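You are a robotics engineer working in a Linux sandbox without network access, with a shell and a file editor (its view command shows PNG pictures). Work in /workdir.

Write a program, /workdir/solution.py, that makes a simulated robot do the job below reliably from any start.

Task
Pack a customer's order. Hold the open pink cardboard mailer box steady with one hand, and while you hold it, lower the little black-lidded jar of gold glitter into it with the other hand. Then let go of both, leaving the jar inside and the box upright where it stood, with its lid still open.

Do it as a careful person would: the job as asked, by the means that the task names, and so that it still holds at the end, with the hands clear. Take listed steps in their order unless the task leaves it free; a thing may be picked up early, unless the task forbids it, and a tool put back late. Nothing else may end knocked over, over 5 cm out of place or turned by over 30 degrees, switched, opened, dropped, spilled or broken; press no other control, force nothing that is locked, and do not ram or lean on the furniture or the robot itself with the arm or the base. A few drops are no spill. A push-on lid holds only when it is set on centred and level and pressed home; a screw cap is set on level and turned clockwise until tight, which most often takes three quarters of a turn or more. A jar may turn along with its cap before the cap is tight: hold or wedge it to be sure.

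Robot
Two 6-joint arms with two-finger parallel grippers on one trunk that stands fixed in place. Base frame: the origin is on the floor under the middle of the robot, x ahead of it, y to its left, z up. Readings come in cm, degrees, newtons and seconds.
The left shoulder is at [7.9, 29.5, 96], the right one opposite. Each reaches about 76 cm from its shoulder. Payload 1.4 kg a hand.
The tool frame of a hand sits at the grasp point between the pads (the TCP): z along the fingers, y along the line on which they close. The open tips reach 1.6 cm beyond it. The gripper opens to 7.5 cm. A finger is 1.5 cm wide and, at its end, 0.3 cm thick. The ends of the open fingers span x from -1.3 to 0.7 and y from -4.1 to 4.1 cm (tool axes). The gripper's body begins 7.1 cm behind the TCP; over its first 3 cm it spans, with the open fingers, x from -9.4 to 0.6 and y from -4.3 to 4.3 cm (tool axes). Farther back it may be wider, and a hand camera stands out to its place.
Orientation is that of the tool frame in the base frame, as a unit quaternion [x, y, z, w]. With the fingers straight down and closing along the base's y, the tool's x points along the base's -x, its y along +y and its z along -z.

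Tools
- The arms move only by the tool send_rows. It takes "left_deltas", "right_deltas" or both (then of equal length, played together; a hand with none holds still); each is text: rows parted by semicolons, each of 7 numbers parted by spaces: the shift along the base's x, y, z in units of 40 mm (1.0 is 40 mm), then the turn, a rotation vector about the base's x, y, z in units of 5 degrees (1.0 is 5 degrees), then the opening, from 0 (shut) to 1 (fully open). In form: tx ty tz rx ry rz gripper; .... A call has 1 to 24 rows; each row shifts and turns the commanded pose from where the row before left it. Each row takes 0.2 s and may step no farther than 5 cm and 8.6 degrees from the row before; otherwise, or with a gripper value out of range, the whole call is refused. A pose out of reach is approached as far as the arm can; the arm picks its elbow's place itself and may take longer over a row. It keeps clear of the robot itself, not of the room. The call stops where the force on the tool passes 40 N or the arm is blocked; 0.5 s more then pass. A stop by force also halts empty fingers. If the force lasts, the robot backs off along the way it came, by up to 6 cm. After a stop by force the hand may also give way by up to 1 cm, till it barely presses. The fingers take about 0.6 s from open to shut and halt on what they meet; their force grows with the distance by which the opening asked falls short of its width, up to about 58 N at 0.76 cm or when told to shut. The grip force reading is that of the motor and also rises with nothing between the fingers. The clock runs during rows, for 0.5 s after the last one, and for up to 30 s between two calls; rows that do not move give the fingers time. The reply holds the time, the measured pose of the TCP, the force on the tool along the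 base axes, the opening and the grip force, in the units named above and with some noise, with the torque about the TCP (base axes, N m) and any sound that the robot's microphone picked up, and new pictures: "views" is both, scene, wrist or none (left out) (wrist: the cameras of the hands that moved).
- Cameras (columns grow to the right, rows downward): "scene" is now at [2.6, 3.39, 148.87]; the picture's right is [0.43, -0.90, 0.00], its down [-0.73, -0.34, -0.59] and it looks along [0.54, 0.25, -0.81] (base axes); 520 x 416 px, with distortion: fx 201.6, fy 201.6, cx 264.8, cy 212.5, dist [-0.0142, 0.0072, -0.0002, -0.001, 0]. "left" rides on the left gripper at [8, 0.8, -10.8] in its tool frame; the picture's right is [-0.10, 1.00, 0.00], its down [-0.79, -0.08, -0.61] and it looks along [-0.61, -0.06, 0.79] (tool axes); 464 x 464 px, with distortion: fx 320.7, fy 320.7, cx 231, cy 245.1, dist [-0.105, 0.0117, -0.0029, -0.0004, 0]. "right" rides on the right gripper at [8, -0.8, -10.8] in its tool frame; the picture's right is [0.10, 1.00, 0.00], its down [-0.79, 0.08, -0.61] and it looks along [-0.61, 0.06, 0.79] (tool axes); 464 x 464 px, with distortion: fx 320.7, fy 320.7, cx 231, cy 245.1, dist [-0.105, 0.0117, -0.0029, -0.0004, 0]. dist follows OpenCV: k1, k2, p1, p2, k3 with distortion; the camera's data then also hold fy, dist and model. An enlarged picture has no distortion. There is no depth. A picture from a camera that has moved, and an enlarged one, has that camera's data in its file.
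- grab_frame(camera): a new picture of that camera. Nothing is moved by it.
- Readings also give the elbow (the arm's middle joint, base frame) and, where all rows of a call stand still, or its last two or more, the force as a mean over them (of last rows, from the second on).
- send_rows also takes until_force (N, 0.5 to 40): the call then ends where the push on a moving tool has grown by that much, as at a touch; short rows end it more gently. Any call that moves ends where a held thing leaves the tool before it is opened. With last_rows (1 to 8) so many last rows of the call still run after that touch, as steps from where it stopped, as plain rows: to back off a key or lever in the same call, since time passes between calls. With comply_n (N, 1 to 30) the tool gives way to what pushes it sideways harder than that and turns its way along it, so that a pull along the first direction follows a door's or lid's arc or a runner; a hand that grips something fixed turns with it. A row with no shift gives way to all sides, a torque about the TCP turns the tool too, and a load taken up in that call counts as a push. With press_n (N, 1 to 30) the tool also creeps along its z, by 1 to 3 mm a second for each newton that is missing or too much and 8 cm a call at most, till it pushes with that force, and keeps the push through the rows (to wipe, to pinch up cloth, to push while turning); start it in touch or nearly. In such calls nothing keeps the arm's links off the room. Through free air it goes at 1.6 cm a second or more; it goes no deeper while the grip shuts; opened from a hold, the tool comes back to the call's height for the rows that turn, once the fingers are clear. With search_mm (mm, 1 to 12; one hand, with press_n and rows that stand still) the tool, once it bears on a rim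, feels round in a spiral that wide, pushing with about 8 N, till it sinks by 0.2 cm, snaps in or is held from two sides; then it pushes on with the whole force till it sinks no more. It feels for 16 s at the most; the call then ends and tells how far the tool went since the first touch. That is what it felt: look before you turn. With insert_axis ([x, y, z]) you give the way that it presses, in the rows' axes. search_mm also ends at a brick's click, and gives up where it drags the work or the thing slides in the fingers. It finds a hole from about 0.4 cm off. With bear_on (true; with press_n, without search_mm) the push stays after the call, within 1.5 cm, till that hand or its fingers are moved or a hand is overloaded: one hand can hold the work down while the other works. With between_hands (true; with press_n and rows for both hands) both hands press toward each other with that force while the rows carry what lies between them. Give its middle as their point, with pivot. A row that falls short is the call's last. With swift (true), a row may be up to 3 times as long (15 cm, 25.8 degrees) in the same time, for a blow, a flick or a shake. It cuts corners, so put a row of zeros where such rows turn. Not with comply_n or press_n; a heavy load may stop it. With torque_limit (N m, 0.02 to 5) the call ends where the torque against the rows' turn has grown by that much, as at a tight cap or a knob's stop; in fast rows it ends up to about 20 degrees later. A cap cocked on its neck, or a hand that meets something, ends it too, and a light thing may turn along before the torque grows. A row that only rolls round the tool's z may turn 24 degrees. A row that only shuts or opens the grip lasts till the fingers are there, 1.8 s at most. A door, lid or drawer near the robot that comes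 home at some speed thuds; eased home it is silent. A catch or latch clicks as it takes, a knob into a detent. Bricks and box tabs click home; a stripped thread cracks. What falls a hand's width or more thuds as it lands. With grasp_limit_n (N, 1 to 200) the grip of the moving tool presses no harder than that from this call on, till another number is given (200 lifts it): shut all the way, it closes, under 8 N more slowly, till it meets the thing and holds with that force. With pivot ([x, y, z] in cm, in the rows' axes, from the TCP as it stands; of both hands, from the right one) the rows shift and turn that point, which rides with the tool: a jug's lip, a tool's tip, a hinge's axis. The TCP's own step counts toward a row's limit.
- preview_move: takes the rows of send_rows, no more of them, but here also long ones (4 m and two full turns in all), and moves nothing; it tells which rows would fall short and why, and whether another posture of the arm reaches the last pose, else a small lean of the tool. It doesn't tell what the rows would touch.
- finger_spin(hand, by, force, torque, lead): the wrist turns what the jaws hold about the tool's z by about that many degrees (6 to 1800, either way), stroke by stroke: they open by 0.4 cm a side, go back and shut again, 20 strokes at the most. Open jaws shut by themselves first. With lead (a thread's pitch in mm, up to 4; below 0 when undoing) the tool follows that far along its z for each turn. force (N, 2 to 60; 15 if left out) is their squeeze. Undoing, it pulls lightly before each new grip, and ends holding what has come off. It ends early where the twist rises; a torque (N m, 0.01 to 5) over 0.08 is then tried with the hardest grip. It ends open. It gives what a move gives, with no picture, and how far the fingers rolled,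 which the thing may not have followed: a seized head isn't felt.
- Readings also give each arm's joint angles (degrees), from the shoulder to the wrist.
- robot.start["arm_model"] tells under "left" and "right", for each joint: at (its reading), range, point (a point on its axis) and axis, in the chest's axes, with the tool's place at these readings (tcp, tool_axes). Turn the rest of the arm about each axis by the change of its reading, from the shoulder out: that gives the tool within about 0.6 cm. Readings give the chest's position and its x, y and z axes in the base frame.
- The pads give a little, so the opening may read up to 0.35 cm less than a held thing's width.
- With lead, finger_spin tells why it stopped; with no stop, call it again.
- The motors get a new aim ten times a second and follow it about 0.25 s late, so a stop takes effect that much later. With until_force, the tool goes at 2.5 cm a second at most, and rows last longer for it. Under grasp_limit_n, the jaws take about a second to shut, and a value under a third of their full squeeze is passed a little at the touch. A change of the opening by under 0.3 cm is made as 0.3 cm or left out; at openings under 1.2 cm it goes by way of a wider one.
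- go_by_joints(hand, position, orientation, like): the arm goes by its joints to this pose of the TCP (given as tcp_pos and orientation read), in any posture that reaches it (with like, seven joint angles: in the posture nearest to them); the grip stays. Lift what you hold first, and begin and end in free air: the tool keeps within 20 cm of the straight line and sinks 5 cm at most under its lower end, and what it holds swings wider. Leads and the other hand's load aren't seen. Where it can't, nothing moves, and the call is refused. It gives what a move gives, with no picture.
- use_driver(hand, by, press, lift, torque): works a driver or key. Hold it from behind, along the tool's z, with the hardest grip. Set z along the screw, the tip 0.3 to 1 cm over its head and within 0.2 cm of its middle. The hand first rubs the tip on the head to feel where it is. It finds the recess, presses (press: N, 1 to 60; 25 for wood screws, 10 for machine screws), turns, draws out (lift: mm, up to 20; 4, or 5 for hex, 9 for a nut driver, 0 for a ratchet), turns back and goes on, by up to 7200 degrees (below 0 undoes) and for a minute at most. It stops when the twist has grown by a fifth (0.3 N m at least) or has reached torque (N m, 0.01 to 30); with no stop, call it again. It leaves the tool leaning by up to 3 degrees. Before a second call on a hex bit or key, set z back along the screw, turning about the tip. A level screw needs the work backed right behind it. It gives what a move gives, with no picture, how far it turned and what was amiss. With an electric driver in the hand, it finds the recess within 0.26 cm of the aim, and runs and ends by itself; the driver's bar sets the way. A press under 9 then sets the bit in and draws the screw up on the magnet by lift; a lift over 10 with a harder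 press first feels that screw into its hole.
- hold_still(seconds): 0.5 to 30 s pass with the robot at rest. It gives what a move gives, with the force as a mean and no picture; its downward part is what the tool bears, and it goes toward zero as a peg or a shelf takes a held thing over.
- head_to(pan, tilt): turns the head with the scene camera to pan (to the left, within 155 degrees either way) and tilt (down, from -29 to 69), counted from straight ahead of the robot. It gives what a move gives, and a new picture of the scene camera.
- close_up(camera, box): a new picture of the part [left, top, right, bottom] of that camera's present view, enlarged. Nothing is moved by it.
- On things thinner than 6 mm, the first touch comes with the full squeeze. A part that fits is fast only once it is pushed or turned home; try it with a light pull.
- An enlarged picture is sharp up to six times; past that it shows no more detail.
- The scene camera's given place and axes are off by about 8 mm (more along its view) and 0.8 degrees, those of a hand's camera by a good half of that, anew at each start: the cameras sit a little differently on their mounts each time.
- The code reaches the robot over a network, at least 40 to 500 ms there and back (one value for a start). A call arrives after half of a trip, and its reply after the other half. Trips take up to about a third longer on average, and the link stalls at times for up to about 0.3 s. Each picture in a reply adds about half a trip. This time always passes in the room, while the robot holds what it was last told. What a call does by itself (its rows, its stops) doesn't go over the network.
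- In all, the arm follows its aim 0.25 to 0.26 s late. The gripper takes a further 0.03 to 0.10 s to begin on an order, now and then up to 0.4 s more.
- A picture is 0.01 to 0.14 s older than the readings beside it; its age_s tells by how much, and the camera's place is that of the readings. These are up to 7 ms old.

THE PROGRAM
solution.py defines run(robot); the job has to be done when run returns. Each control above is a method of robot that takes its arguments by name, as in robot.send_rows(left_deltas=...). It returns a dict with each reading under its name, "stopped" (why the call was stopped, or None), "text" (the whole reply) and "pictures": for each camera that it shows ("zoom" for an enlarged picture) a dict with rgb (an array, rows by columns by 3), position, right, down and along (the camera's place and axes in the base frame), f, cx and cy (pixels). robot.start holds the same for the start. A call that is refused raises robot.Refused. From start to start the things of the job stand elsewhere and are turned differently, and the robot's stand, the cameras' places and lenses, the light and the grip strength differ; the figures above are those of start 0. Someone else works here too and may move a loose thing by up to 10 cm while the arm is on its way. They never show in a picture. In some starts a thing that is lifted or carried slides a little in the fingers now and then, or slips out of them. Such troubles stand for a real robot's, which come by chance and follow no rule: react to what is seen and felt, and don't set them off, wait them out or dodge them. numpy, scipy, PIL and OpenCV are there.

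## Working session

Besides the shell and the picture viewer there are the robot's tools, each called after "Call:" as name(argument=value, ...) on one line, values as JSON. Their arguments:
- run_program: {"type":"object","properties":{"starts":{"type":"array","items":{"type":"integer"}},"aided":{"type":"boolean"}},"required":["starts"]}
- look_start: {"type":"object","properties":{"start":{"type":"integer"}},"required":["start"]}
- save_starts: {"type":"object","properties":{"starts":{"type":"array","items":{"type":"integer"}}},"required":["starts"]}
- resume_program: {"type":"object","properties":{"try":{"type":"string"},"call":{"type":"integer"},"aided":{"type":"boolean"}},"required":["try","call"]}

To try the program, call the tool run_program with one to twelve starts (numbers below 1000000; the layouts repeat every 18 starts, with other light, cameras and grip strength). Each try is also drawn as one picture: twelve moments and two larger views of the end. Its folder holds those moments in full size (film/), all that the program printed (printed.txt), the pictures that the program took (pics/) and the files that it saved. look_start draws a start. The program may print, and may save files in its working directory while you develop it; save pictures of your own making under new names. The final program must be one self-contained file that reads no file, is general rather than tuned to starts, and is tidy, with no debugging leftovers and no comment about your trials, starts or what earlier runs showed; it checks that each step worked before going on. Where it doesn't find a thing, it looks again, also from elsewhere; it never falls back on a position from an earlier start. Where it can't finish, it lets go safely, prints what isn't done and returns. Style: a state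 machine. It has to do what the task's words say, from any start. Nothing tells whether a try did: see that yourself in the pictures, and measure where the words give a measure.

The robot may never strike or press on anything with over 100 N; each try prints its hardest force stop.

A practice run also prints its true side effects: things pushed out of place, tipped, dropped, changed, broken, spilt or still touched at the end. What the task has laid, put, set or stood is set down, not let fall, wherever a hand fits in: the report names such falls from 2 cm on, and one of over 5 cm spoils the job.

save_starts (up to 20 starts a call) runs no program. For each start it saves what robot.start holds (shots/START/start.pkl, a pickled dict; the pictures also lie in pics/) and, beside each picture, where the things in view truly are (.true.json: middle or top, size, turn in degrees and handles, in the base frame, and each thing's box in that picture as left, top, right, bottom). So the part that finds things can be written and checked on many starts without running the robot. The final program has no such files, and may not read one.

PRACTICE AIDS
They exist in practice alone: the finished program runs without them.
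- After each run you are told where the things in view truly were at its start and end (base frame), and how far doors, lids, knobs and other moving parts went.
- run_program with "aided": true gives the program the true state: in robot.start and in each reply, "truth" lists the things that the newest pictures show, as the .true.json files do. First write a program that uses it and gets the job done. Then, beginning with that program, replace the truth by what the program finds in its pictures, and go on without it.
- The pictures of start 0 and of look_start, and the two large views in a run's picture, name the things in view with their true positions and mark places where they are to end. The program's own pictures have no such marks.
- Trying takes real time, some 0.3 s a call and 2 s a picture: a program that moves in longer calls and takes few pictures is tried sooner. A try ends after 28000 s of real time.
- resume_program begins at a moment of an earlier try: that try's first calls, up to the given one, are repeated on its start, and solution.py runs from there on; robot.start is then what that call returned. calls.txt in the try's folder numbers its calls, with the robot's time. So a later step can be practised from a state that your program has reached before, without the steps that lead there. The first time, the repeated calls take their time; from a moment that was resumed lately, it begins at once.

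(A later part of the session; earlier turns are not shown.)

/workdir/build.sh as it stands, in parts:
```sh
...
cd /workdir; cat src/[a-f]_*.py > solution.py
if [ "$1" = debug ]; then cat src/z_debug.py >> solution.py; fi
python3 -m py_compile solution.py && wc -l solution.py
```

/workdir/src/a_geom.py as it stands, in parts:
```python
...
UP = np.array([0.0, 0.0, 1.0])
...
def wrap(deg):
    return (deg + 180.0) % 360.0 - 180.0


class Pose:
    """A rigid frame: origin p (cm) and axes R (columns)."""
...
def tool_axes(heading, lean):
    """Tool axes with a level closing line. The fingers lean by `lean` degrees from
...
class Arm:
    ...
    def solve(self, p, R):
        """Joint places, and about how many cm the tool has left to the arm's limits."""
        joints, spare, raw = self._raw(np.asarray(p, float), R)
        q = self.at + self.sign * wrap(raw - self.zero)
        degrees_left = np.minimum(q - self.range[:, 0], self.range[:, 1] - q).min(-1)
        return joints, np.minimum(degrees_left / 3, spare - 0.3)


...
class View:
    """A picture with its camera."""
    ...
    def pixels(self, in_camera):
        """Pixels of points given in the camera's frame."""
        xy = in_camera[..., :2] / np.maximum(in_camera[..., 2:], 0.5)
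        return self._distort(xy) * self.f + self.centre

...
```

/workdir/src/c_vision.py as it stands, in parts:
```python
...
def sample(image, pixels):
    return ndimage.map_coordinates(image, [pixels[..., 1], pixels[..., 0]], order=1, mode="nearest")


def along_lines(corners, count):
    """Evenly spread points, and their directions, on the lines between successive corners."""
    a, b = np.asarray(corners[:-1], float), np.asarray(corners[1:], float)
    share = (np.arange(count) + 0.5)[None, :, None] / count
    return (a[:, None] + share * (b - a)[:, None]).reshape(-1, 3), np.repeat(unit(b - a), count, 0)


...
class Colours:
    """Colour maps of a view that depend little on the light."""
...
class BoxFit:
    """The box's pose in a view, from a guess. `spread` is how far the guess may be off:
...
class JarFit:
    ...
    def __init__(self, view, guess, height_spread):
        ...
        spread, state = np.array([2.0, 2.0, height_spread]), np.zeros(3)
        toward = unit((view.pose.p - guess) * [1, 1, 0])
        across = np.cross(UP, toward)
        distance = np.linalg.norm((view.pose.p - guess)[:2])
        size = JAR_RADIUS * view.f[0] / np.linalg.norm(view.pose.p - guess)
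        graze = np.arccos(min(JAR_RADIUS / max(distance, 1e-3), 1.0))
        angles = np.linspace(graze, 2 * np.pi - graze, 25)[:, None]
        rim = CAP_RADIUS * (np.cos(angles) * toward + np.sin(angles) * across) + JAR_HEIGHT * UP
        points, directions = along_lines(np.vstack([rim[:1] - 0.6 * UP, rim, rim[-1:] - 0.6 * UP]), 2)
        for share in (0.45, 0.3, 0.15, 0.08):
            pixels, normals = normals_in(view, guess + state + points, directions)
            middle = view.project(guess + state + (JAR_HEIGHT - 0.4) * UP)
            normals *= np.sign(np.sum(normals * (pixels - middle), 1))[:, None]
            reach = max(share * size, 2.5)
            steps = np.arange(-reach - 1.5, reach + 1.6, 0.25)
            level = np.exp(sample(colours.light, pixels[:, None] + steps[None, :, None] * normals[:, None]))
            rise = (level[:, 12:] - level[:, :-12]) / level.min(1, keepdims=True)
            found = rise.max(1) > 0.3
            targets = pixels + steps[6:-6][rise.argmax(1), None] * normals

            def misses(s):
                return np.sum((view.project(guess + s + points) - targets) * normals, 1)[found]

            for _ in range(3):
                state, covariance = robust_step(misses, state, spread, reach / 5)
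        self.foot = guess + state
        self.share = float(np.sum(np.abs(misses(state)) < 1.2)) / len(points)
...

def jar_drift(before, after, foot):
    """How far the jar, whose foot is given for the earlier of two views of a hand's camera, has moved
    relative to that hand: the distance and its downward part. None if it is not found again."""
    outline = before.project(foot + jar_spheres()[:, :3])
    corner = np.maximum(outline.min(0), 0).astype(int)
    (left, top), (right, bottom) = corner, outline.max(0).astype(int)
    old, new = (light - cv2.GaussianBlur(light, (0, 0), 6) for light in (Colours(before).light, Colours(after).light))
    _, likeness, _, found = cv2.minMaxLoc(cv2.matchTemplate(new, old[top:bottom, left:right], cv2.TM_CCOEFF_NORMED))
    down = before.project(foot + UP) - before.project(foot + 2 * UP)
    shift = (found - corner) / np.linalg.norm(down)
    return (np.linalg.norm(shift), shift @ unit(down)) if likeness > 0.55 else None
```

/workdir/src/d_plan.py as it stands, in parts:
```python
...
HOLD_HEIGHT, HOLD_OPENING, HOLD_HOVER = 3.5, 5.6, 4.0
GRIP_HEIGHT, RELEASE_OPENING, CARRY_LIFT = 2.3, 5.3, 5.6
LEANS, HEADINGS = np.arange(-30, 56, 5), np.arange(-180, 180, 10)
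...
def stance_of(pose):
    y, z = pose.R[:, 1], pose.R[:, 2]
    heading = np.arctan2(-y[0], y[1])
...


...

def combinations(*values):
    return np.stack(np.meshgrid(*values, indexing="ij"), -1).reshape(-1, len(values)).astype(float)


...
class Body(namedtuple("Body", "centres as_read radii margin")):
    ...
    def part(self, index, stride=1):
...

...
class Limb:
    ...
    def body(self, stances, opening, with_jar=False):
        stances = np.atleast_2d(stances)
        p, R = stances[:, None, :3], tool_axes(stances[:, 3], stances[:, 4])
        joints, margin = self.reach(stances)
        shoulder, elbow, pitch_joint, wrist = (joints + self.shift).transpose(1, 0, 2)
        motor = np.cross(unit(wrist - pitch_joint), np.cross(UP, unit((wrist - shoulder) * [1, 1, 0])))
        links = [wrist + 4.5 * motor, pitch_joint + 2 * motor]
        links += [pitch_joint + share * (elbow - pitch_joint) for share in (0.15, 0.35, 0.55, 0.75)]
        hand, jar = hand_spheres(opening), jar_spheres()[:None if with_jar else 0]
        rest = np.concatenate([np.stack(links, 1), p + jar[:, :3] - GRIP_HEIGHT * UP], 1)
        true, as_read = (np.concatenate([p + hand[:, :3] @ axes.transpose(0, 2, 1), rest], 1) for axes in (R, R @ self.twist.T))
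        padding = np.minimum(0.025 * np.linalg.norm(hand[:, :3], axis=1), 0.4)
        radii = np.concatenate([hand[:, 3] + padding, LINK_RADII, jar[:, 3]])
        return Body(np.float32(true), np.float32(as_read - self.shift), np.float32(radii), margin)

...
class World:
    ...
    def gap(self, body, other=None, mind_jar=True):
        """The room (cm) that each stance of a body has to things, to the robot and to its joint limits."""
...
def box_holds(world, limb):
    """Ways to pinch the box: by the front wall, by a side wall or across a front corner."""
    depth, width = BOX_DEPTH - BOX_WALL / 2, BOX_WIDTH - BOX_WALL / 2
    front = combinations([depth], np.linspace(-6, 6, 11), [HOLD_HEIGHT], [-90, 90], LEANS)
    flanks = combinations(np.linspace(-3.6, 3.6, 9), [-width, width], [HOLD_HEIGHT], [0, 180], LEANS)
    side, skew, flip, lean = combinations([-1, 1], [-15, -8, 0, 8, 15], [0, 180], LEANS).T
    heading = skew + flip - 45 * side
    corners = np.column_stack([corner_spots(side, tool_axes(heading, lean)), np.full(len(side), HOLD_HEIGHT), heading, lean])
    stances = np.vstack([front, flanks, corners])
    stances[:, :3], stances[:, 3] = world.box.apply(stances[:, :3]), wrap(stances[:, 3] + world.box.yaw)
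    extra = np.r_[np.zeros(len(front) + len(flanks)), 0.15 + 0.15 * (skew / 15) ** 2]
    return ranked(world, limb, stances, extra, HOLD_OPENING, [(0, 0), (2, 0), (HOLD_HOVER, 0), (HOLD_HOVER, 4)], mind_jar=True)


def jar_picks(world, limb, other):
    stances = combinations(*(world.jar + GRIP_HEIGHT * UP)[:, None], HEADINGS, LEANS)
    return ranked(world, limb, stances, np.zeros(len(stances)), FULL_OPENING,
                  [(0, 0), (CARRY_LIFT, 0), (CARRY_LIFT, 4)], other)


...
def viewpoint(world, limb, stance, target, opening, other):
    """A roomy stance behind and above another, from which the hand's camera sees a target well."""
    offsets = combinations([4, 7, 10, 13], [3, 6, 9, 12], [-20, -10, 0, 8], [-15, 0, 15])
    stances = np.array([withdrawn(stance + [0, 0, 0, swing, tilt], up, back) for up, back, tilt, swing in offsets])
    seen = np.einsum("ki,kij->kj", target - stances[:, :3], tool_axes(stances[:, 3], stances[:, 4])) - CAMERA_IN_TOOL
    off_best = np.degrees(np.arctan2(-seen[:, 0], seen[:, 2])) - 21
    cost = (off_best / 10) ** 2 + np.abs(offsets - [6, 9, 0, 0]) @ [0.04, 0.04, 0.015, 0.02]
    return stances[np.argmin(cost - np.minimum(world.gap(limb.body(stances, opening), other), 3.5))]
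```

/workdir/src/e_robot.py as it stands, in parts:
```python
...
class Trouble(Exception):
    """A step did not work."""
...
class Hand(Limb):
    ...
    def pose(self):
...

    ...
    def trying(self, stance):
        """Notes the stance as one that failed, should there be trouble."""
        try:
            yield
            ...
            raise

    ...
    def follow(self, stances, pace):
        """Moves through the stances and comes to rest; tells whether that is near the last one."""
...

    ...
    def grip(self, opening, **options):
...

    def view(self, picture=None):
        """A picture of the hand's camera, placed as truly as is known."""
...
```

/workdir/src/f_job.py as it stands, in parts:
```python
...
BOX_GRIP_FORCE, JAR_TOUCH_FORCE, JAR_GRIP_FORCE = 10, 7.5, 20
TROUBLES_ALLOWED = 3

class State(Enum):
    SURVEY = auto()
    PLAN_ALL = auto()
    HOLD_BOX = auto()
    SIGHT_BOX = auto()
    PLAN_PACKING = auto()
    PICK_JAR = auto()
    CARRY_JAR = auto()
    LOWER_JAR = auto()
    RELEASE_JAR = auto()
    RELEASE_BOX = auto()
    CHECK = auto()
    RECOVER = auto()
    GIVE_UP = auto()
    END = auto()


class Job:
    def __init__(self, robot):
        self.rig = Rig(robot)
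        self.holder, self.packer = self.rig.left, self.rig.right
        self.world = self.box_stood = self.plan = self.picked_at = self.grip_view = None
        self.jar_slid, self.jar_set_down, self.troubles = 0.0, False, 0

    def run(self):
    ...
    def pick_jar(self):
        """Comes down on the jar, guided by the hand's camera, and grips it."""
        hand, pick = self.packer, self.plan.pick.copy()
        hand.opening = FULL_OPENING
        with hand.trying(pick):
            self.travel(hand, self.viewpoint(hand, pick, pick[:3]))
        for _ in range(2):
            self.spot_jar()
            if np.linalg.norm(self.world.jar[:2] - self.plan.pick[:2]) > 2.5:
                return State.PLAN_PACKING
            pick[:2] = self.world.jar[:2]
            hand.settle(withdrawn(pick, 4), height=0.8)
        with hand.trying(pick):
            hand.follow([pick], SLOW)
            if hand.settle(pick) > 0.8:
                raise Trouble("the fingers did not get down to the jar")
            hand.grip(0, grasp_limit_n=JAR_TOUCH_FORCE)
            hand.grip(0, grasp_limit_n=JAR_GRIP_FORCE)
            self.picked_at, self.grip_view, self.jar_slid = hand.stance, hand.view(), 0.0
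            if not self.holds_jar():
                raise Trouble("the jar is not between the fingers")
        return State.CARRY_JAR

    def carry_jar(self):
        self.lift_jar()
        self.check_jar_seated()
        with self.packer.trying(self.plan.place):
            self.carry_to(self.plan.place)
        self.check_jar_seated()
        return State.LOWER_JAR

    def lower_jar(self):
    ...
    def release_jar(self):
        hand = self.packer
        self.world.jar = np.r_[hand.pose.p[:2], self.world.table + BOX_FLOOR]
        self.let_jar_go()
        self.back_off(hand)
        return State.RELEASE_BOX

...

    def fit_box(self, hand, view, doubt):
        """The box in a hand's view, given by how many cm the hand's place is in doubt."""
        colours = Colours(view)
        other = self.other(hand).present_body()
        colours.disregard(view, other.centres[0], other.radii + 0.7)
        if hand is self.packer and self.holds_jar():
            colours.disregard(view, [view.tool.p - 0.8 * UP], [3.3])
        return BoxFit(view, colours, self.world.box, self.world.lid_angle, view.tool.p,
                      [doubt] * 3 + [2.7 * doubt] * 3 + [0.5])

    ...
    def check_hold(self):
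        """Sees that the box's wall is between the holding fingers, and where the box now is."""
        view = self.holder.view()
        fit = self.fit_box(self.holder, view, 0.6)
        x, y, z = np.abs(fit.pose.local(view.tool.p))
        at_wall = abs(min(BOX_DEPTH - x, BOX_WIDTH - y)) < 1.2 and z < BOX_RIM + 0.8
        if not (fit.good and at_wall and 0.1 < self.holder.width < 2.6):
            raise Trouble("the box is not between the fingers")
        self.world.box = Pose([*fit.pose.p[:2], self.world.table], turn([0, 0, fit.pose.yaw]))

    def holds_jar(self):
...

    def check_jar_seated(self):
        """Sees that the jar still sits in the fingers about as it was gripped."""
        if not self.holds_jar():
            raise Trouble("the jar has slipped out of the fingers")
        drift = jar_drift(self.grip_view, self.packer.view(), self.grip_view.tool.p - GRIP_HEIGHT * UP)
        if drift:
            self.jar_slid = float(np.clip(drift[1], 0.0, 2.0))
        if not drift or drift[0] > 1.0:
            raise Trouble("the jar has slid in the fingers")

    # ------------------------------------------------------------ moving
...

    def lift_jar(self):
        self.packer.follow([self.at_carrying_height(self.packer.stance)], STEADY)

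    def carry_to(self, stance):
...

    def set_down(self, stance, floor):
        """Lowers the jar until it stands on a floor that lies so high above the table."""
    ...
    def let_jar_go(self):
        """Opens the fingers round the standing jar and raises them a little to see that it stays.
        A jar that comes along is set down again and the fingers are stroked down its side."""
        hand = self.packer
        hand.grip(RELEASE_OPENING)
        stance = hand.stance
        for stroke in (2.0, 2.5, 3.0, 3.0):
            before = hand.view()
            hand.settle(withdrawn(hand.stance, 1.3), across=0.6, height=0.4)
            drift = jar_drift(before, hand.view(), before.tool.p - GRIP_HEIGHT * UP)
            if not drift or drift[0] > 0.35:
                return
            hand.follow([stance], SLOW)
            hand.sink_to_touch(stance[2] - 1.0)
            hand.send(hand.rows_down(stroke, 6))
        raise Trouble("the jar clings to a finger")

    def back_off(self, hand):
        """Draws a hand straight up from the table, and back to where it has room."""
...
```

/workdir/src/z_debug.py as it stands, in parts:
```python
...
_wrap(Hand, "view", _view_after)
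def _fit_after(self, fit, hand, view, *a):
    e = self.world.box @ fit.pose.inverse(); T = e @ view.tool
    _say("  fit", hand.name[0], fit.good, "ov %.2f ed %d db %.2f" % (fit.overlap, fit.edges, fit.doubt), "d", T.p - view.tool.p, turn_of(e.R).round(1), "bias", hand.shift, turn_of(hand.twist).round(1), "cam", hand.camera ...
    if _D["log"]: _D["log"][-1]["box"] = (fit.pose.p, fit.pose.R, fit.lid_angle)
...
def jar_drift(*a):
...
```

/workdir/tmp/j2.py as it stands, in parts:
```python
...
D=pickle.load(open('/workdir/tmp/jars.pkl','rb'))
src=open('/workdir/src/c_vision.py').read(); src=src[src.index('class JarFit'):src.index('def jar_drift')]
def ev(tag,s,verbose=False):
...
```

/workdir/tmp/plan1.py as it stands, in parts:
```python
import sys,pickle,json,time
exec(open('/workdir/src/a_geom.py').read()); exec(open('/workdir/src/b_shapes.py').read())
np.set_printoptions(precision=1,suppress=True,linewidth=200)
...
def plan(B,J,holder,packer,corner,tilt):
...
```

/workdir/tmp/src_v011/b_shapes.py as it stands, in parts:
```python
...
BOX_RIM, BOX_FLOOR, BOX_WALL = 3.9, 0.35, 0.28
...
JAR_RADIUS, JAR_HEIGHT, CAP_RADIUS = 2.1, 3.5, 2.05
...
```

```bash
cd /workdir && python3 - <<'E'
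def sub(path, a, b):
    s=open(path).read(); assert s.count(a)==1,(path,a,s.count(a)); open(path,'w').write(s.replace(a,b))
c,d,f='src/c_vision.py','src/d_plan.py','src/f_job.py'
sub(c,'''        points, directions = along_lines(np.vstack([rim[:1] - 0.6 * UP, rim, rim[-1:] - 0.6 * UP]), 2)
''','''        flank = np.outer([0.2, 0.45, 0.7], UP)
        points, directions = along_lines(np.vstack([rim[0] - flank[::-1], rim, rim[-1] - flank]), 2)
        unlike_cap = colours.light + colours.pinkness + colours.warmth / 2
''')
sub(c,'''            level = np.exp(sample(colours.light, pixels[:, None] + steps[None, :, None] * normals[:, None]))
            rise = (level[:, 12:] - level[:, :-12]) / level.min(1, keepdims=True)
            found = rise.max(1) > 0.3
''','''            level = sample(unlike_cap, pixels[:, None] + steps[None, :, None] * normals[:, None])
            rise = level[:, 12:] - level[:, :-12]
            found = rise.max(1) > 0.2
''')
sub('src/a_geom.py','np.minimum(degrees_left / 3, spare - 0.3)','np.minimum(degrees_left / 3, 1.5 * (spare - 0.5))')
sub(d,'GRIP_HEIGHT, RELEASE_OPENING, CARRY_LIFT = 2.3, 5.3, 5.6','GRIP_HEIGHT, JAR_AHEAD, RELEASE_OPENING, CARRY_LIFT = 2.3, 0.4, 5.3, 5.6')
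sub(d,'''def combinations(*values):''','''def to_jar_foot(stances):
    """From the tool to the foot of the jar that it holds in the middle of its pads."""
    return JAR_AHEAD * tool_axes(stances[..., 3], 90.0)[..., 2] - GRIP_HEIGHT * UP


def combinations(*values):''')
sub(d,'p + jar[:, :3] - GRIP_HEIGHT * UP], 1)','p + to_jar_foot(stances)[:, None] + jar[:, :3]], 1)')
sub(d,'''    stances = combinations(*(world.jar + GRIP_HEIGHT * UP)[:, None], HEADINGS, LEANS)
''','''    stances = combinations(*world.jar[:, None], HEADINGS, LEANS)
    stances[:, :3] -= to_jar_foot(stances)
''')
sub(d,'0.15 + 0.15 * (skew / 15) ** 2]','0.15 + 0.15 * (skew / 15) ** 2 + 0.4 * (lean < 30)]')
sub(d,'''    return stances[np.argmin(cost - np.minimum(world.gap(limb.body(stances, opening), other), 3.5))]''',
'''    body = limb.body(stances, opening)
    return stances[np.argmin(cost - np.minimum(world.gap(body._replace(margin=2 * body.margin), other), 3.5))]''')
sub(f,'''    CARRY_JAR = auto()
''','''    LIFT_JAR = auto()
    PUT_JAR_BACK = auto()
    CARRY_JAR = auto()
''')
sub(f,'TROUBLES_ALLOWED = 3','TROUBLES_ALLOWED, NEW_GRIPS_ALLOWED = 4, 3')
sub(f,'''        self.jar_slid, self.jar_set_down, self.troubles = 0.0, False, 0
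''','''        self.jar_slid, self.jar_set_down, self.troubles, self.new_grips = 0.0, False, 0, 0
''')
sub(f,'''            if np.linalg.norm(self.world.jar[:2] - self.plan.pick[:2]) > 2.5:
                return State.PLAN_PACKING
            pick[:2] = self.world.jar[:2]
''','''            pick[:3] = self.world.jar - to_jar_foot(pick)
            if np.linalg.norm(pick - self.plan.pick) > 2.5:
                return State.PLAN_PACKING
''')
sub(f,'''        return State.CARRY_JAR

    def carry_jar(self):
        self.lift_jar()
        self.check_jar_seated()
        with self.packer.trying(self.plan.place):
            self.carry_to(self.plan.place)
        self.check_jar_seated()
        return State.LOWER_JAR
''','''        return State.LIFT_JAR

    def lift_jar(self):
        self.rise()
        if self.jar_sits_well() or self.new_grips >= NEW_GRIPS_ALLOWED:
            return State.CARRY_JAR
        return State.PUT_JAR_BACK

    def put_jar_back(self):
        """Sets a jar that has slid in the fingers down again, to take a new grip."""
        print("The jar has slid in the fingers and is gripped anew.")
        self.new_grips += 1
        self.set_down(self.picked_at, 0.0)
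        self.let_jar_go()
        self.back_off(self.packer)
        return State.PICK_JAR

    def carry_jar(self):
        with self.packer.trying(self.plan.place):
            self.carry_to(self.plan.place)
        self.jar_sits_well()
        return State.LOWER_JAR
''')
sub(f,'''        self.world.jar = np.r_[hand.pose.p[:2], self.world.table + BOX_FLOOR]
''','''        self.world.jar = np.r_[(hand.pose.p + to_jar_foot(hand.stance))[:2], self.world.table + BOX_FLOOR]
''')
sub(f,'''                self.lift_jar()
                self.carry_to''','''                self.rise()
                self.carry_to''')
sub(f,'''    def lift_jar(self):
        self.packer.follow(''','''    def rise(self):
        self.packer.follow(''')
sub(f,'''    def check_jar_seated(self):
        """Sees that the jar still sits in the fingers about as it was gripped."""
        if not self.holds_jar():
            raise Trouble("the jar has slipped out of the fingers")
        drift = jar_drift(self.grip_view, self.packer.view(), self.grip_view.tool.p - GRIP_HEIGHT * UP)
        if drift:
            self.jar_slid = float(np.clip(drift[1], 0.0, 2.0))
        if not drift or drift[0] > 1.0:
            raise Trouble("the jar has slid in the fingers")
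''','''    def jar_sits_well(self):
        """Notes how far the jar has slid down in the fingers; tells whether they still have it squarely."""
        if not self.holds_jar():
            raise Trouble("the jar has slipped out of the fingers")
        drift = jar_drift(self.grip_view, self.packer.view())
        if drift:
            self.jar_slid = float(np.clip(drift[1], 0.0, 2.0))
        return drift is not None and drift[0] < 0.7 and self.packer.width > 2 * JAR_RADIUS - 0.25
''')
sub(f,'drift = jar_drift(before, hand.view(), before.tool.p - GRIP_HEIGHT * UP)','drift = jar_drift(before, hand.view())')
sub(c,'''def jar_drift(before, after, foot):
    """How far the jar, whose foot is given for the earlier of two views of a hand's camera, has moved
    relative to that hand: the distance and its downward part. None if it is not found again."""
''','''def jar_drift(before, after):
    """How far the jar between a hand's fingers has moved against that hand from one view of its camera
    to another: the distance and its downward part. None if the jar is not found again."""
    foot = before.tool.p + to_jar_foot(stance_of(before.tool))
''')
sub(f,'''    def fit_box(self, hand, view, doubt):
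        """The box in a hand's view, given by how many cm the hand's place is in doubt."""''','''    def fit_box(self, hand, view, doubt, swivel=0.0):
        """The box in a hand's view, given by how many cm the hand's place is in doubt, and by how
        many degrees the box may have swivelled."""''')
sub(f,'[doubt] * 3 + [2.7 * doubt] * 3 + [0.5])','[doubt] * 3 + [2.7 * doubt] * 2 + [2.7 * doubt + swivel, 0.5])')
sub(f,'fit = self.fit_box(self.holder, view, 0.6)','fit = self.fit_box(self.holder, view, 0.6, swivel=5.0)')
sub('src/z_debug.py','def _fit_after(self, fit, hand, view, *a):','def _fit_after(self, fit, hand, view, *a, **k):')
E
cat > tmp/h1.py <<'E'
exec(open('/workdir/tmp/lib.py').read())
# holder's view right after the pinch: the box's turn by fit and by truth, with and without swivel
for p in sorted(glob.glob('/workdir/runs/0[01][891]_*/log.pkl')):
    L=pickle.load(open(p,'rb')); H=[e for e in L if e['state']=='hold_box' and 'box' in e]
    i=[k for k,e in enumerate(H) if e['r'][e['cam']+'_grip_width']<3]
    if not i: continue
    e,b=H[i[0]],H[i[0]-1]; v=View(e['pic']); v.pose=Pose(*e['pose']); W=Pose(*e['world'][:2]); c=Colours(v); o=''
    for sw in (0,5):
        f=BoxFit(v,c,W,115,e['tool'][0],[.6]*3+[1.6]*2+[1.6+sw,.5]); o+=' | %s ed%3d yaw %5.1f d %s'%(str(f.good)[0],f.edges,wrap(f.pose.yaw-W.yaw),(f.pose.p-W.p)[:2].round(1))
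    t1,t0=e['truth']['mailer box'],b['truth']['mailer box']
    print(p[14:-8].ljust(13),'w %.1f true %3.0f %s'%(e['r'][e['cam']+'_grip_width'],wrap(t1['yaw']-t0['yaw']),(np.array(t1['centre'])-t0['centre'])[:2].round(1)),o)
E
python3 tmp/h1.py; ./build.sh debug
```

```text
008_start1    w 0.3 true  -1 [-0.1  0.1]  | T ed 63 yaw  -1.5 d [-0.1  0.1] | T ed 63 yaw  -1.5 d [-0.1  0.1]
008_start2    w 2.2 true   6 [-0.3  0.8]  | T ed 46 yaw   1.5 d [-0.3  0.7] | T ed 62 yaw   6.4 d [-0.3  0.8]
008_start3    w 1.6 true  -1 [0.1 0. ]  | T ed 60 yaw  -0.2 d [ 0.1 -0. ] | T ed 60 yaw  -0.3 d [ 0.1 -0. ]
008_start4    w 0.3 true   0 [-0.1 -0.1]  | T ed 71 yaw   1.2 d [-0.  0.] | T ed 74 yaw   1.2 d [-0.1  0. ]
008_start5    w 0.3 true   0 [0. 0.]  | T ed 62 yaw  -0.4 d [ 0.1 -0. ] | T ed 62 yaw  -0.4 d [ 0.1 -0. ]
008_start6    w 0.3 true   0 [-0.1 -0.1]  | T ed 51 yaw   0.1 d [-0.1  0. ] | T ed 51 yaw   0.1 d [-0.1  0. ]
009_start10   w 2.0 true   3 [-0.5  0.2]  | T ed 56 yaw   2.7 d [-0.5  0.2] | T ed 58 yaw   3.5 d [-0.5  0.2]
009_start11   w 2.1 true   0 [-0.6  0.1]  | T ed 22 yaw   0.5 d [-0.5  0. ] | T ed 22 yaw   0.5 d [-0.5  0. ]
009_start12   w 0.3 true   0 [0.  0.1]  | T ed 22 yaw   0.2 d [0.1 0.1] | T ed 23 yaw   0.2 d [0.1 0.1]
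009_start13   w 0.3 true   1 [ 0.1 -0.1]  | T ed 62 yaw  -0.1 d [ 0.2 -0.1] | T ed 61 yaw  -0.0 d [ 0.2 -0.1]
009_start14   w 0.3 true   0 [ 0.1 -0.2]  | T ed 60 yaw   0.4 d [ 0.1 -0.1] | T ed 60 yaw   0.4 d [ 0.1 -0.1]
009_start15   w 2.0 true   6 [-0.7  0.7]  | T ed 44 yaw   1.5 d [-0.8  0.7] | T ed 54 yaw   6.1 d [-0.7  0.6]
009_start16   w 1.8 true  -5 [-0.4  0.6]  | T ed 66 yaw  -3.2 d [-0.3  0.6] | T ed 65 yaw  -3.6 d [-0.3  0.6]
009_start17   w 1.6 true   1 [ 0.2 -0.1]  | T ed 72 yaw   1.1 d [ 0.3 -0.1] | T ed 76 yaw   1.2 d [ 0.3 -0.1]
009_start7    w 1.6 true   1 [-0.2 -0.2]  | T ed 81 yaw   0.5 d [-0.  -0.1] | T ed 81 yaw   0.5 d [-0.  -0.1]
009_start8    w 0.3 true   1 [0.1 0.1]  | T ed 38 yaw   0.8 d [0.3 0.3] | T ed 21 yaw   1.0 d [0.1 0.2]
009_start9    w 0.2 true   0 [0. 0.]  | T ed 52 yaw   0.2 d [0.1 0.5] | T ed 54 yaw   0.1 d [0.1 0.5]
011_start101  w 2.3 true   0 [-0.4  0.1]  | T ed 24 yaw   0.1 d [-0.4  0.1] | T ed 24 yaw   0.2 d [-0.4  0.1]
011_start102  w 0.3 true   0 [ 0.1 -0.1]  | T ed 35 yaw  -0.5 d [ 0.2 -0.1] | T ed 23 yaw   0.2 d [ 0.2 -0.1]
011_start103  w 0.3 true  -1 [-0.1  0. ]  | T ed 10 yaw  -0.2 d [-0.2 -0.1] | T ed 10 yaw  -0.3 d [-0.2 -0.1]
011_start104  w 0.3 true   0 [0.  0.1]  | T ed 19 yaw  -0.4 d [-0.   0.1] | T ed 19 yaw  -0.4 d [-0.  0.]
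011_start105  w 0.2 true   1 [0.  0.1]  | T ed 56 yaw  -0.2 d [-0.7 -0. ] | T ed 56 yaw  -0.2 d [-0.7 -0. ]
011_start106  w 1.9 true   0 [ 0.  -0.1]  | T ed 53 yaw   0.1 d [0.1 0.2] | T ed 51 yaw   0.4 d [ 0.2 -0. ]
011_start107  w 1.9 true   2 [ 0.4 -0.3]  | T ed 31 yaw   0.3 d [ 0.2 -0. ] | T ed 33 yaw   1.2 d [ 0.3 -0.1]
011_start108  w 0.3 true  -1 [-0.1  0.2]  | T ed 24 yaw  -0.1 d [-0.1  0.1] | T ed 24 yaw   0.1 d [-0.  0.]
011_start109  w 0.3 true   0 [-0.1 -0.1]  | T ed 36 yaw  -0.1 d [-0. -0.] | T ed 37 yaw  -0.0 d [-0.  0.]
011_start20   w 0.3 true   0 [0.1 0.2]  | T ed 87 yaw  -0.0 d [-0.3  0.2] | T ed 86 yaw  -0.0 d [-0.3  0.2]
011_start29   w 0.2 true   0 [-0.2 -0.2]  | T ed 68 yaw  -0.1 d [-0.2 -0. ] | T ed 68 yaw  -0.1 d [-0.2 -0. ]
011_start33   w 0.2 true   0 [0.  0.1]  | T ed 64 yaw  -0.4 d [-0.1  0.1] | T ed 65 yaw  -0.4 d [-0.1  0.1]
019_start102  w 0.3 true   0 [ 0.  -0.1]  | T ed 37 yaw  -0.1 d [ 0.1 -0.1] | T ed 30 yaw   0.7 d [ 0.1 -0.1]
019_start103  w 0.3 true   1 [ 0.1 -0.1]  | T ed 14 yaw   0.3 d [ 0.1 -0. ] | T ed 14 yaw   0.5 d [ 0.1 -0. ]
019_start105  w 0.2 true   0 [0.  0.1]  | T ed 59 yaw  -0.1 d [-0.1  0.1] | T ed 59 yaw  -0.2 d [-0.1  0.1]
019_start108  w 0.3 true  -1 [-0.1  0.3]  | T ed 24 yaw  -0.1 d [-0.1  0.1] | T ed 25 yaw  -0.3 d [-0.2  0.1]
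019_start110  w 2.0 true   1 [-0.4  0. ]  | T ed 50 yaw   0.6 d [-0.4 -0.1] | T ed 48 yaw   1.0 d [-0.4 -0. ]
019_start111  w 1.7 true  -3 [-0.2  0.4]  | T ed 56 yaw  -3.3 d [-0.2  0.5] | T ed 59 yaw  -3.7 d [-0.2  0.5]
019_start112  w 0.3 true   0 [0. 0.]  | T ed 15 yaw   0.1 d [0.  0.1] | T ed 16 yaw   0.1 d [0. 0.]
019_start29   w 2.1 true   8 [-0.1  1.2]  | T ed 10 yaw   1.0 d [0.1 0.6] | T ed 23 yaw   7.7 d [-0.1  1.1]
1390 solution.py
```

```bash
cd /workdir; ls; wc -l src/*.py; cat build.sh; cat src/f_job.py
```

```text
__pycache__
build.sh
pics
runs
shots
solution.py
src
start0
tmp
  183 src/a_geom.py
   53 src/b_shapes.py
  266 src/c_vision.py
  267 src/d_plan.py
  141 src/e_robot.py
  407 src/f_job.py
   73 src/z_debug.py
 1390 total
#!/bin/bash
cd /workdir; cat src/[a-f]_*.py > solution.py
if [ "$1" = debug ]; then cat src/z_debug.py >> solution.py; fi
python3 -m py_compile solution.py && wc -l solution.py


# ---------------------------------------------------------------- the job

PARKS = ({"left": (26, 44, 100, 20, 10), "right": (26, -44, 100, -20, 10)},
         {"left": (14, 56, 102, 60, 10), "right": (14, -56, 102, -60, 10)})
HEAD_TURNS = ((0, 55), (-45, 55), (45, 55))
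BOX_GRIP_FORCE, JAR_TOUCH_FORCE, JAR_GRIP_FORCE = 10, 7.5, 20
TROUBLES_ALLOWED, NEW_GRIPS_ALLOWED = 4, 3


class State(Enum):
    SURVEY = auto()
    PLAN_ALL = auto()
    HOLD_BOX = auto()
    SIGHT_BOX = auto()
    PLAN_PACKING = auto()
    PICK_JAR = auto()
    LIFT_JAR = auto()
    PUT_JAR_BACK = auto()
    CARRY_JAR = auto()
    LOWER_JAR = auto()
    RELEASE_JAR = auto()
    RELEASE_BOX = auto()
    CHECK = auto()
    RECOVER = auto()
    GIVE_UP = auto()
    END = auto()


class Job:
    def __init__(self, robot):
        self.rig = Rig(robot)
        self.holder, self.packer = self.rig.left, self.rig.right
        self.world = self.box_stood = self.plan = self.picked_at = self.grip_view = None
        self.jar_slid, self.jar_set_down, self.troubles, self.new_grips = 0.0, False, 0, 0

    def run(self):
        state = State.SURVEY
        while state is not State.END:
            try:
                state = getattr(self, state.name.lower())()
            except (Trouble, self.rig.robot.Refused) as trouble:
                print(f"{state.name}: {trouble}")
                self.troubles += 1
                state = State.RECOVER if self.troubles <= TROUBLES_ALLOWED + 1 else State.GIVE_UP

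    # ------------------------------------------------------------ states

    def survey(self):
        self.look_over()
        self.box_stood = self.world.box
        return State.PLAN_ALL

    def plan_all(self):
        self.plan = None
        for holder, packer in ((self.rig.left, self.rig.right), (self.rig.right, self.rig.left)):
            plan = plan_job(self.world, holder, packer, bound=self.plan.cost - 0.2 if self.plan else WORST_COST)
            if plan:
                self.plan, self.holder, self.packer = plan, holder, packer
        if not self.plan:
            raise Trouble("there is no room for both hands at the box")
        return State.HOLD_BOX

    def hold_box(self):
        """Comes down on the box's wall, guided by the hand's camera, and pinches it."""
        hand, hold = self.holder, self.plan.hold
        hover = withdrawn(hold, HOLD_HOVER)
        hand.opening = HOLD_OPENING
        self.travel(hand, self.viewpoint(hand, hold, hold[:3]))
        self.sight(hand, 2.3 if self.troubles else 1.5)
        with hand.trying(hold):
            hand.follow([hover], STEADY)
            self.sight(hand, 0.6)
            hand.settle(hover, height=0.8)
            hand.follow([hold], SLOW)
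            self.sight(hand, 0.3)
            if hand.settle(hold) > 0.8:
                raise Trouble("the fingers did not get down to the box")
            hand.grip(0, grasp_limit_n=BOX_GRIP_FORCE)
            self.check_hold()
        return State.SIGHT_BOX

    def sight_box(self):
        """Lets the packing hand learn from the box where it truly is."""
        hand = self.packer
        hand.opening = FULL_OPENING
        with hand.trying(self.plan.place):
            self.travel(hand, self.viewpoint(hand, withdrawn(self.plan.place, 2), self.world.box.p + 2 * UP))
            self.sight(hand, 2.3)
        return State.PLAN_PACKING

    def plan_packing(self):
        plan = plan_job(self.world, self.holder, self.packer, self.holder.stance)
        if not plan:
            self.holder.failed.append(self.plan.hold)
            raise Trouble("the jar can't be packed with the box held this way")
        self.plan = plan
        return State.PICK_JAR

    def pick_jar(self):
        """Comes down on the jar, guided by the hand's camera, and grips it."""
        hand, pick = self.packer, self.plan.pick.copy()
        hand.opening = FULL_OPENING
        with hand.trying(pick):
            self.travel(hand, self.viewpoint(hand, pick, pick[:3]))
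        for _ in range(2):
            self.spot_jar()
            pick[:3] = self.world.jar - to_jar_foot(pick)
            if np.linalg.norm(pick - self.plan.pick) > 2.5:
                return State.PLAN_PACKING
            hand.settle(withdrawn(pick, 4), height=0.8)
        with hand.trying(pick):
            hand.follow([pick], SLOW)
            if hand.settle(pick) > 0.8:
                raise Trouble("the fingers did not get down to the jar")
            hand.grip(0, grasp_limit_n=JAR_TOUCH_FORCE)
            hand.grip(0, grasp_limit_n=JAR_GRIP_FORCE)
            self.picked_at, self.grip_view, self.jar_slid = hand.stance, hand.view(), 0.0
            if not self.holds_jar():
                raise Trouble("the jar is not between the fingers")
        return State.LIFT_JAR

    def lift_jar(self):
        self.rise()
        if self.jar_sits_well() or self.new_grips >= NEW_GRIPS_ALLOWED:
            return State.CARRY_JAR
        return State.PUT_JAR_BACK

    def put_jar_back(self):
        """Sets a jar that has slid in the fingers down again, to take a new grip."""
        print("The jar has slid in the fingers and is gripped anew.")
        self.new_grips += 1
        self.set_down(self.picked_at, 0.0)
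        self.let_jar_go()
        self.back_off(self.packer)
        return State.PICK_JAR

    def carry_jar(self):
        with self.packer.trying(self.plan.place):
            self.carry_to(self.plan.place)
        self.jar_sits_well()
        return State.LOWER_JAR

    def lower_jar(self):
        """Lowers the jar to the box's floor, with the box still held."""
        hand, place = self.packer, self.plan.place
        self.check_hold()
        with hand.trying(place):
            self.sight(hand, 0.6)
            hand.settle(withdrawn(place, CARRY_LIFT - BOX_FLOOR + self.jar_slid), height=0.8)
            hand.follow([withdrawn(place, 2.5)], SLOW)
            self.sight(hand, 0.3)
            self.set_down(place, BOX_FLOOR)
        self.jar_set_down = True
        return State.RELEASE_JAR

    def release_jar(self):
        hand = self.packer
        self.world.jar = np.r_[(hand.pose.p + to_jar_foot(hand.stance))[:2], self.world.table + BOX_FLOOR]
        self.let_jar_go()
        self.back_off(hand)
        return State.RELEASE_BOX

    def release_box(self):
        self.holder.grip(HOLD_OPENING)
        self.back_off(self.holder)
        return State.CHECK

    def check(self):
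        """Looks at the result with the hands clear."""
        self.look_over()
        if not self.world.inside_box(self.world.jar):
            self.jar_set_down = False
            raise Trouble("the jar is not in the box")
        distance, angle = self.box_stood.gap(self.world.box)
        if distance > 3.0 or angle > 15.0:
            print(f"Not done: the jar is packed, but the box has moved by {distance:.1f} cm and {angle:.0f} degrees.")
        elif self.world.lid_angle < 95.0:
            print("Not done: the jar is packed, but the lid is no longer wide open.")
        else:
            print("Done: the jar is in the box, which stands open where it stood.")
        return State.END

    def recover(self):
        """Puts the jar back if it is in hand, lets go of the box and begins again."""
        if self.holds_jar():
            with suppress(Trouble):
                self.rise()
                self.carry_to(self.picked_at)
                self.set_down(self.picked_at, 0.0)
        self.let_go()
        if self.troubles > TROUBLES_ALLOWED:
            return State.GIVE_UP
        return State.CHECK if self.jar_set_down else State.SURVEY

    def give_up(self):
        with suppress(Trouble, self.rig.robot.Refused):
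            self.let_go()
            self.park(PARKS[0])
        print("Not done: the jar was set down in the box, but that could not be checked."
              if self.jar_set_down else "Not done: the jar is not packed.")
        return State.END

    # ------------------------------------------------------------ looking

    def look_over(self):
        """Finds the box and the jar with the head's camera, and failing that the jar with the hands' cameras."""
        box = None
        for park in PARKS:
            self.park(park)
            for pan, tilt in HEAD_TURNS:
                view = self.rig.head_view(pan, tilt)
                if not box and (box := self.box_in_scene(view)):
                    self.take_in(box)
                if box and self.jar_in_scene(view):
                    return
            if box and self.jar_from_above():
                return self.park(PARKS[0])
        raise Trouble("the jar is not to be seen" if box else "the box is not to be seen")

    def take_in(self, box):
        first = self.world is None
        self.world = World(Pose(box.pose.p, turn([0, 0, box.pose.yaw])), box.lid_angle, None)
        if first:
            for hand in (self.holder, self.packer):
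                self.locate(hand, hand.view(self.rig.robot.start["pictures"][hand.name]), 1.5)

    def box_in_scene(self, view):
        for place in pink_places(view, TABLE_Z)[:3]:
            fit = find_box(self.rig.enlarged(view, place, 17), place)
            if fit and fit.good:
                return fit
        return None

    def note_jar(self, fit):
        if fit.good:
            self.world.jar = np.r_[fit.foot[:2], self.world.floor_at(fit.foot)]
        return fit.good

    def jar_in_scene(self, view):
        box = self.world.box
        if self.jar_set_down:
            near = self.rig.enlarged(view, box.p + 2 * UP, 12)
            if any(self.note_jar(JarFit(near, place, 0.1)) for place in cap_places(near, box.p, 8, box.p[2] + BOX_FLOOR)[:3]):
                return True
        return any(self.note_jar(JarFit(self.rig.enlarged(view, place + 2 * UP, 12), place, 0.1))
                   for place in cap_places(view, box.p, 45, box.p[2])[:6])

    def jar_from_above(self):
        """Searches in and around the box with the hands' cameras."""
        for offset in ((0, 0), (8, -20), (8, 20), (20, 0)):
            target = self.world.box.p + [*offset, 0]
            hand = self.rig.left if target[1] > 0 else self.rig.right
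            heading = np.degrees(np.arctan2(*(target - hand.arm.base)[1::-1]))
            self.park(PARKS[0], [self.other(hand)])
            with suppress(Trouble):
                self.travel(hand, self.viewpoint(hand, np.r_[target + 12 * UP, heading, 5], target))
            view = hand.view()
            self.locate(hand, view, 1.5)
            if any(self.note_jar(JarFit(view, place, 0.5)) for place in cap_places(view, target, 22, self.world.table)[:5]):
                return True
        return False

    def fit_box(self, hand, view, doubt, swivel=0.0):
        """The box in a hand's view, given by how many cm the hand's place is in doubt, and by how
        many degrees the box may have swivelled."""
        colours = Colours(view)
        other = self.other(hand).present_body()
        colours.disregard(view, other.centres[0], other.radii + 0.7)
        if hand is self.packer and self.holds_jar():
            colours.disregard(view, [view.tool.p - 0.8 * UP], [3.3])
        return BoxFit(view, colours, self.world.box, self.world.lid_angle, view.tool.p,
                      [doubt] * 3 + [2.7 * doubt] * 2 + [2.7 * doubt + swivel, 0.5])

    def locate(self, hand, view, doubt):
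        """Learns where a hand is from its view of the box, if that is seen about where it should be."""
        fit = self.fit_box(hand, view, doubt)
        error = self.world.box @ fit.pose.inverse()
        distance, angle = view.tool.gap(error @ view.tool)
        if not fit.good or distance > 1.0 + 1.5 * doubt or angle > 3.0 + 4.0 * doubt:
            return False
        hand.learn(view, error)
        return True

    def sight(self, hand, doubt):
        if not self.locate(hand, hand.view(), doubt):
            raise Trouble("the box is not where it was")

    def spot_jar(self):
        """Finds the jar anew with the packing hand's camera."""
        view, jar = self.packer.view(), self.world.jar
        for place in [jar, *cap_places(view, jar, 14, jar[2])[:4]]:
            fit = JarFit(view, place, 0.5)
            if self.note_jar(fit):
                self.packer.shift[2] += self.world.jar[2] - fit.foot[2]
                return
        raise Trouble("the jar is not where it was")

    def check_hold(self):
        """Sees that the box's wall is between the holding fingers, and where the box now is."""
        view = self.holder.view()
        fit = self.fit_box(self.holder, view, 0.6, swivel=5.0)
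        x, y, z = np.abs(fit.pose.local(view.tool.p))
        at_wall = abs(min(BOX_DEPTH - x, BOX_WIDTH - y)) < 1.2 and z < BOX_RIM + 0.8
        if not (fit.good and at_wall and 0.1 < self.holder.width < 2.6):
            raise Trouble("the box is not between the fingers")
        self.world.box = Pose([*fit.pose.p[:2], self.world.table], turn([0, 0, fit.pose.yaw]))

    def holds_jar(self):
        return self.packer.opening == 0 and 3.0 < self.packer.width < 4.8

    def jar_sits_well(self):
        """Notes how far the jar has slid down in the fingers; tells whether they still have it squarely."""
        if not self.holds_jar():
            raise Trouble("the jar has slipped out of the fingers")
        drift = jar_drift(self.grip_view, self.packer.view())
        if drift:
            self.jar_slid = float(np.clip(drift[1], 0.0, 2.0))
        return drift is not None and drift[0] < 0.7 and self.packer.width > 2 * JAR_RADIUS - 0.25

    # ------------------------------------------------------------ moving

    def other(self, hand):
        return self.packer if hand is self.holder else self.holder

    def travel(self, hand, goal, with_jar=False):
        """Takes a free way to a stance, and another from wherever the arm could not go on."""
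        for _ in range(3):
            route, gap = plan_route(self.world, hand, hand.stance, np.array(goal, float), max(hand.opening, hand.width),
                                    self.other(hand).present_body(), with_jar)
            if gap < -0.3:
                break
            if hand.follow(route, STEADY if with_jar else FAST):
                return
        raise Trouble(f"the {hand.name} hand has no free way")

    def viewpoint(self, hand, stance, target):
        return viewpoint(self.world, hand, stance, target, hand.opening, self.other(hand).present_body())

    def at_carrying_height(self, stance):
        """The stance above another at which the jar is just clear of the box's rim."""
        return np.r_[stance[:2], self.picked_at[2] + CARRY_LIFT + self.jar_slid, stance[3:]]

    def rise(self):
        self.packer.follow([self.at_carrying_height(self.packer.stance)], STEADY)

    def carry_to(self, stance):
        self.travel(self.packer, self.at_carrying_height(stance), with_jar=True)

    def set_down(self, stance, floor):
        """Lowers the jar until it stands on a floor that lies so high above the table."""
        hand, height = self.packer, self.picked_at[2] + floor + self.jar_slid
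        hand.follow([np.r_[stance[:2], height + 0.6, stance[3:]]], SLOW)
        if not hand.sink_to_touch(height - 1.5) or hand.pose.p[2] > height + 2.0:
            raise Trouble("the jar did not come to stand")
        if not self.holds_jar():
            raise Trouble("the jar has slipped out of the fingers")

    def let_jar_go(self):
        """Opens the fingers round the standing jar and raises them a little to see that it stays.
        A jar that comes along is set down again and the fingers are stroked down its side."""
        hand = self.packer
        hand.grip(RELEASE_OPENING)
        stance = hand.stance
        for stroke in (2.0, 2.5, 3.0, 3.0):
            before = hand.view()
            hand.settle(withdrawn(hand.stance, 1.3), across=0.6, height=0.4)
            drift = jar_drift(before, hand.view())
            if not drift or drift[0] > 0.35:
                return
            hand.follow([stance], SLOW)
            hand.sink_to_touch(stance[2] - 1.0)
            hand.send(hand.rows_down(stroke, 6))
        raise Trouble("the jar clings to a finger")

    def back_off(self, hand):
        """Draws a hand straight up from the table, and back to where it has room."""
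        stance = hand.stance
        if stance[2] - self.world.table < 10:
            hand.follow([withdrawn(stance, max(self.world.table + 8 - stance[2], 0))], SLOW)
            self.travel(hand, self.viewpoint(hand, stance, stance[:3]))

    def let_go(self):
        """Sets down whatever is still in hand, opens both hands and draws them back."""
        if self.holds_jar():
            self.packer.sink_to_touch(self.world.table)
            self.let_jar_go()
        for hand in (self.packer, self.holder):
            if hand.opening == 0:
                hand.grip(max(RELEASE_OPENING, hand.width + 1.2))
            if self.world:
                self.back_off(hand)

    def park(self, park, hands=None):
        for hand in hands or (self.packer, self.holder):
            goal = np.array(park[hand.name], float)
            if hand.pose.gap(stance_pose(goal))[0] > 3:
                hand.opening = FULL_OPENING
                if self.world:
                    self.travel(hand, goal)
                else:
                    hand.follow([goal], FAST)


def run(robot):
    Job(robot).run()
```

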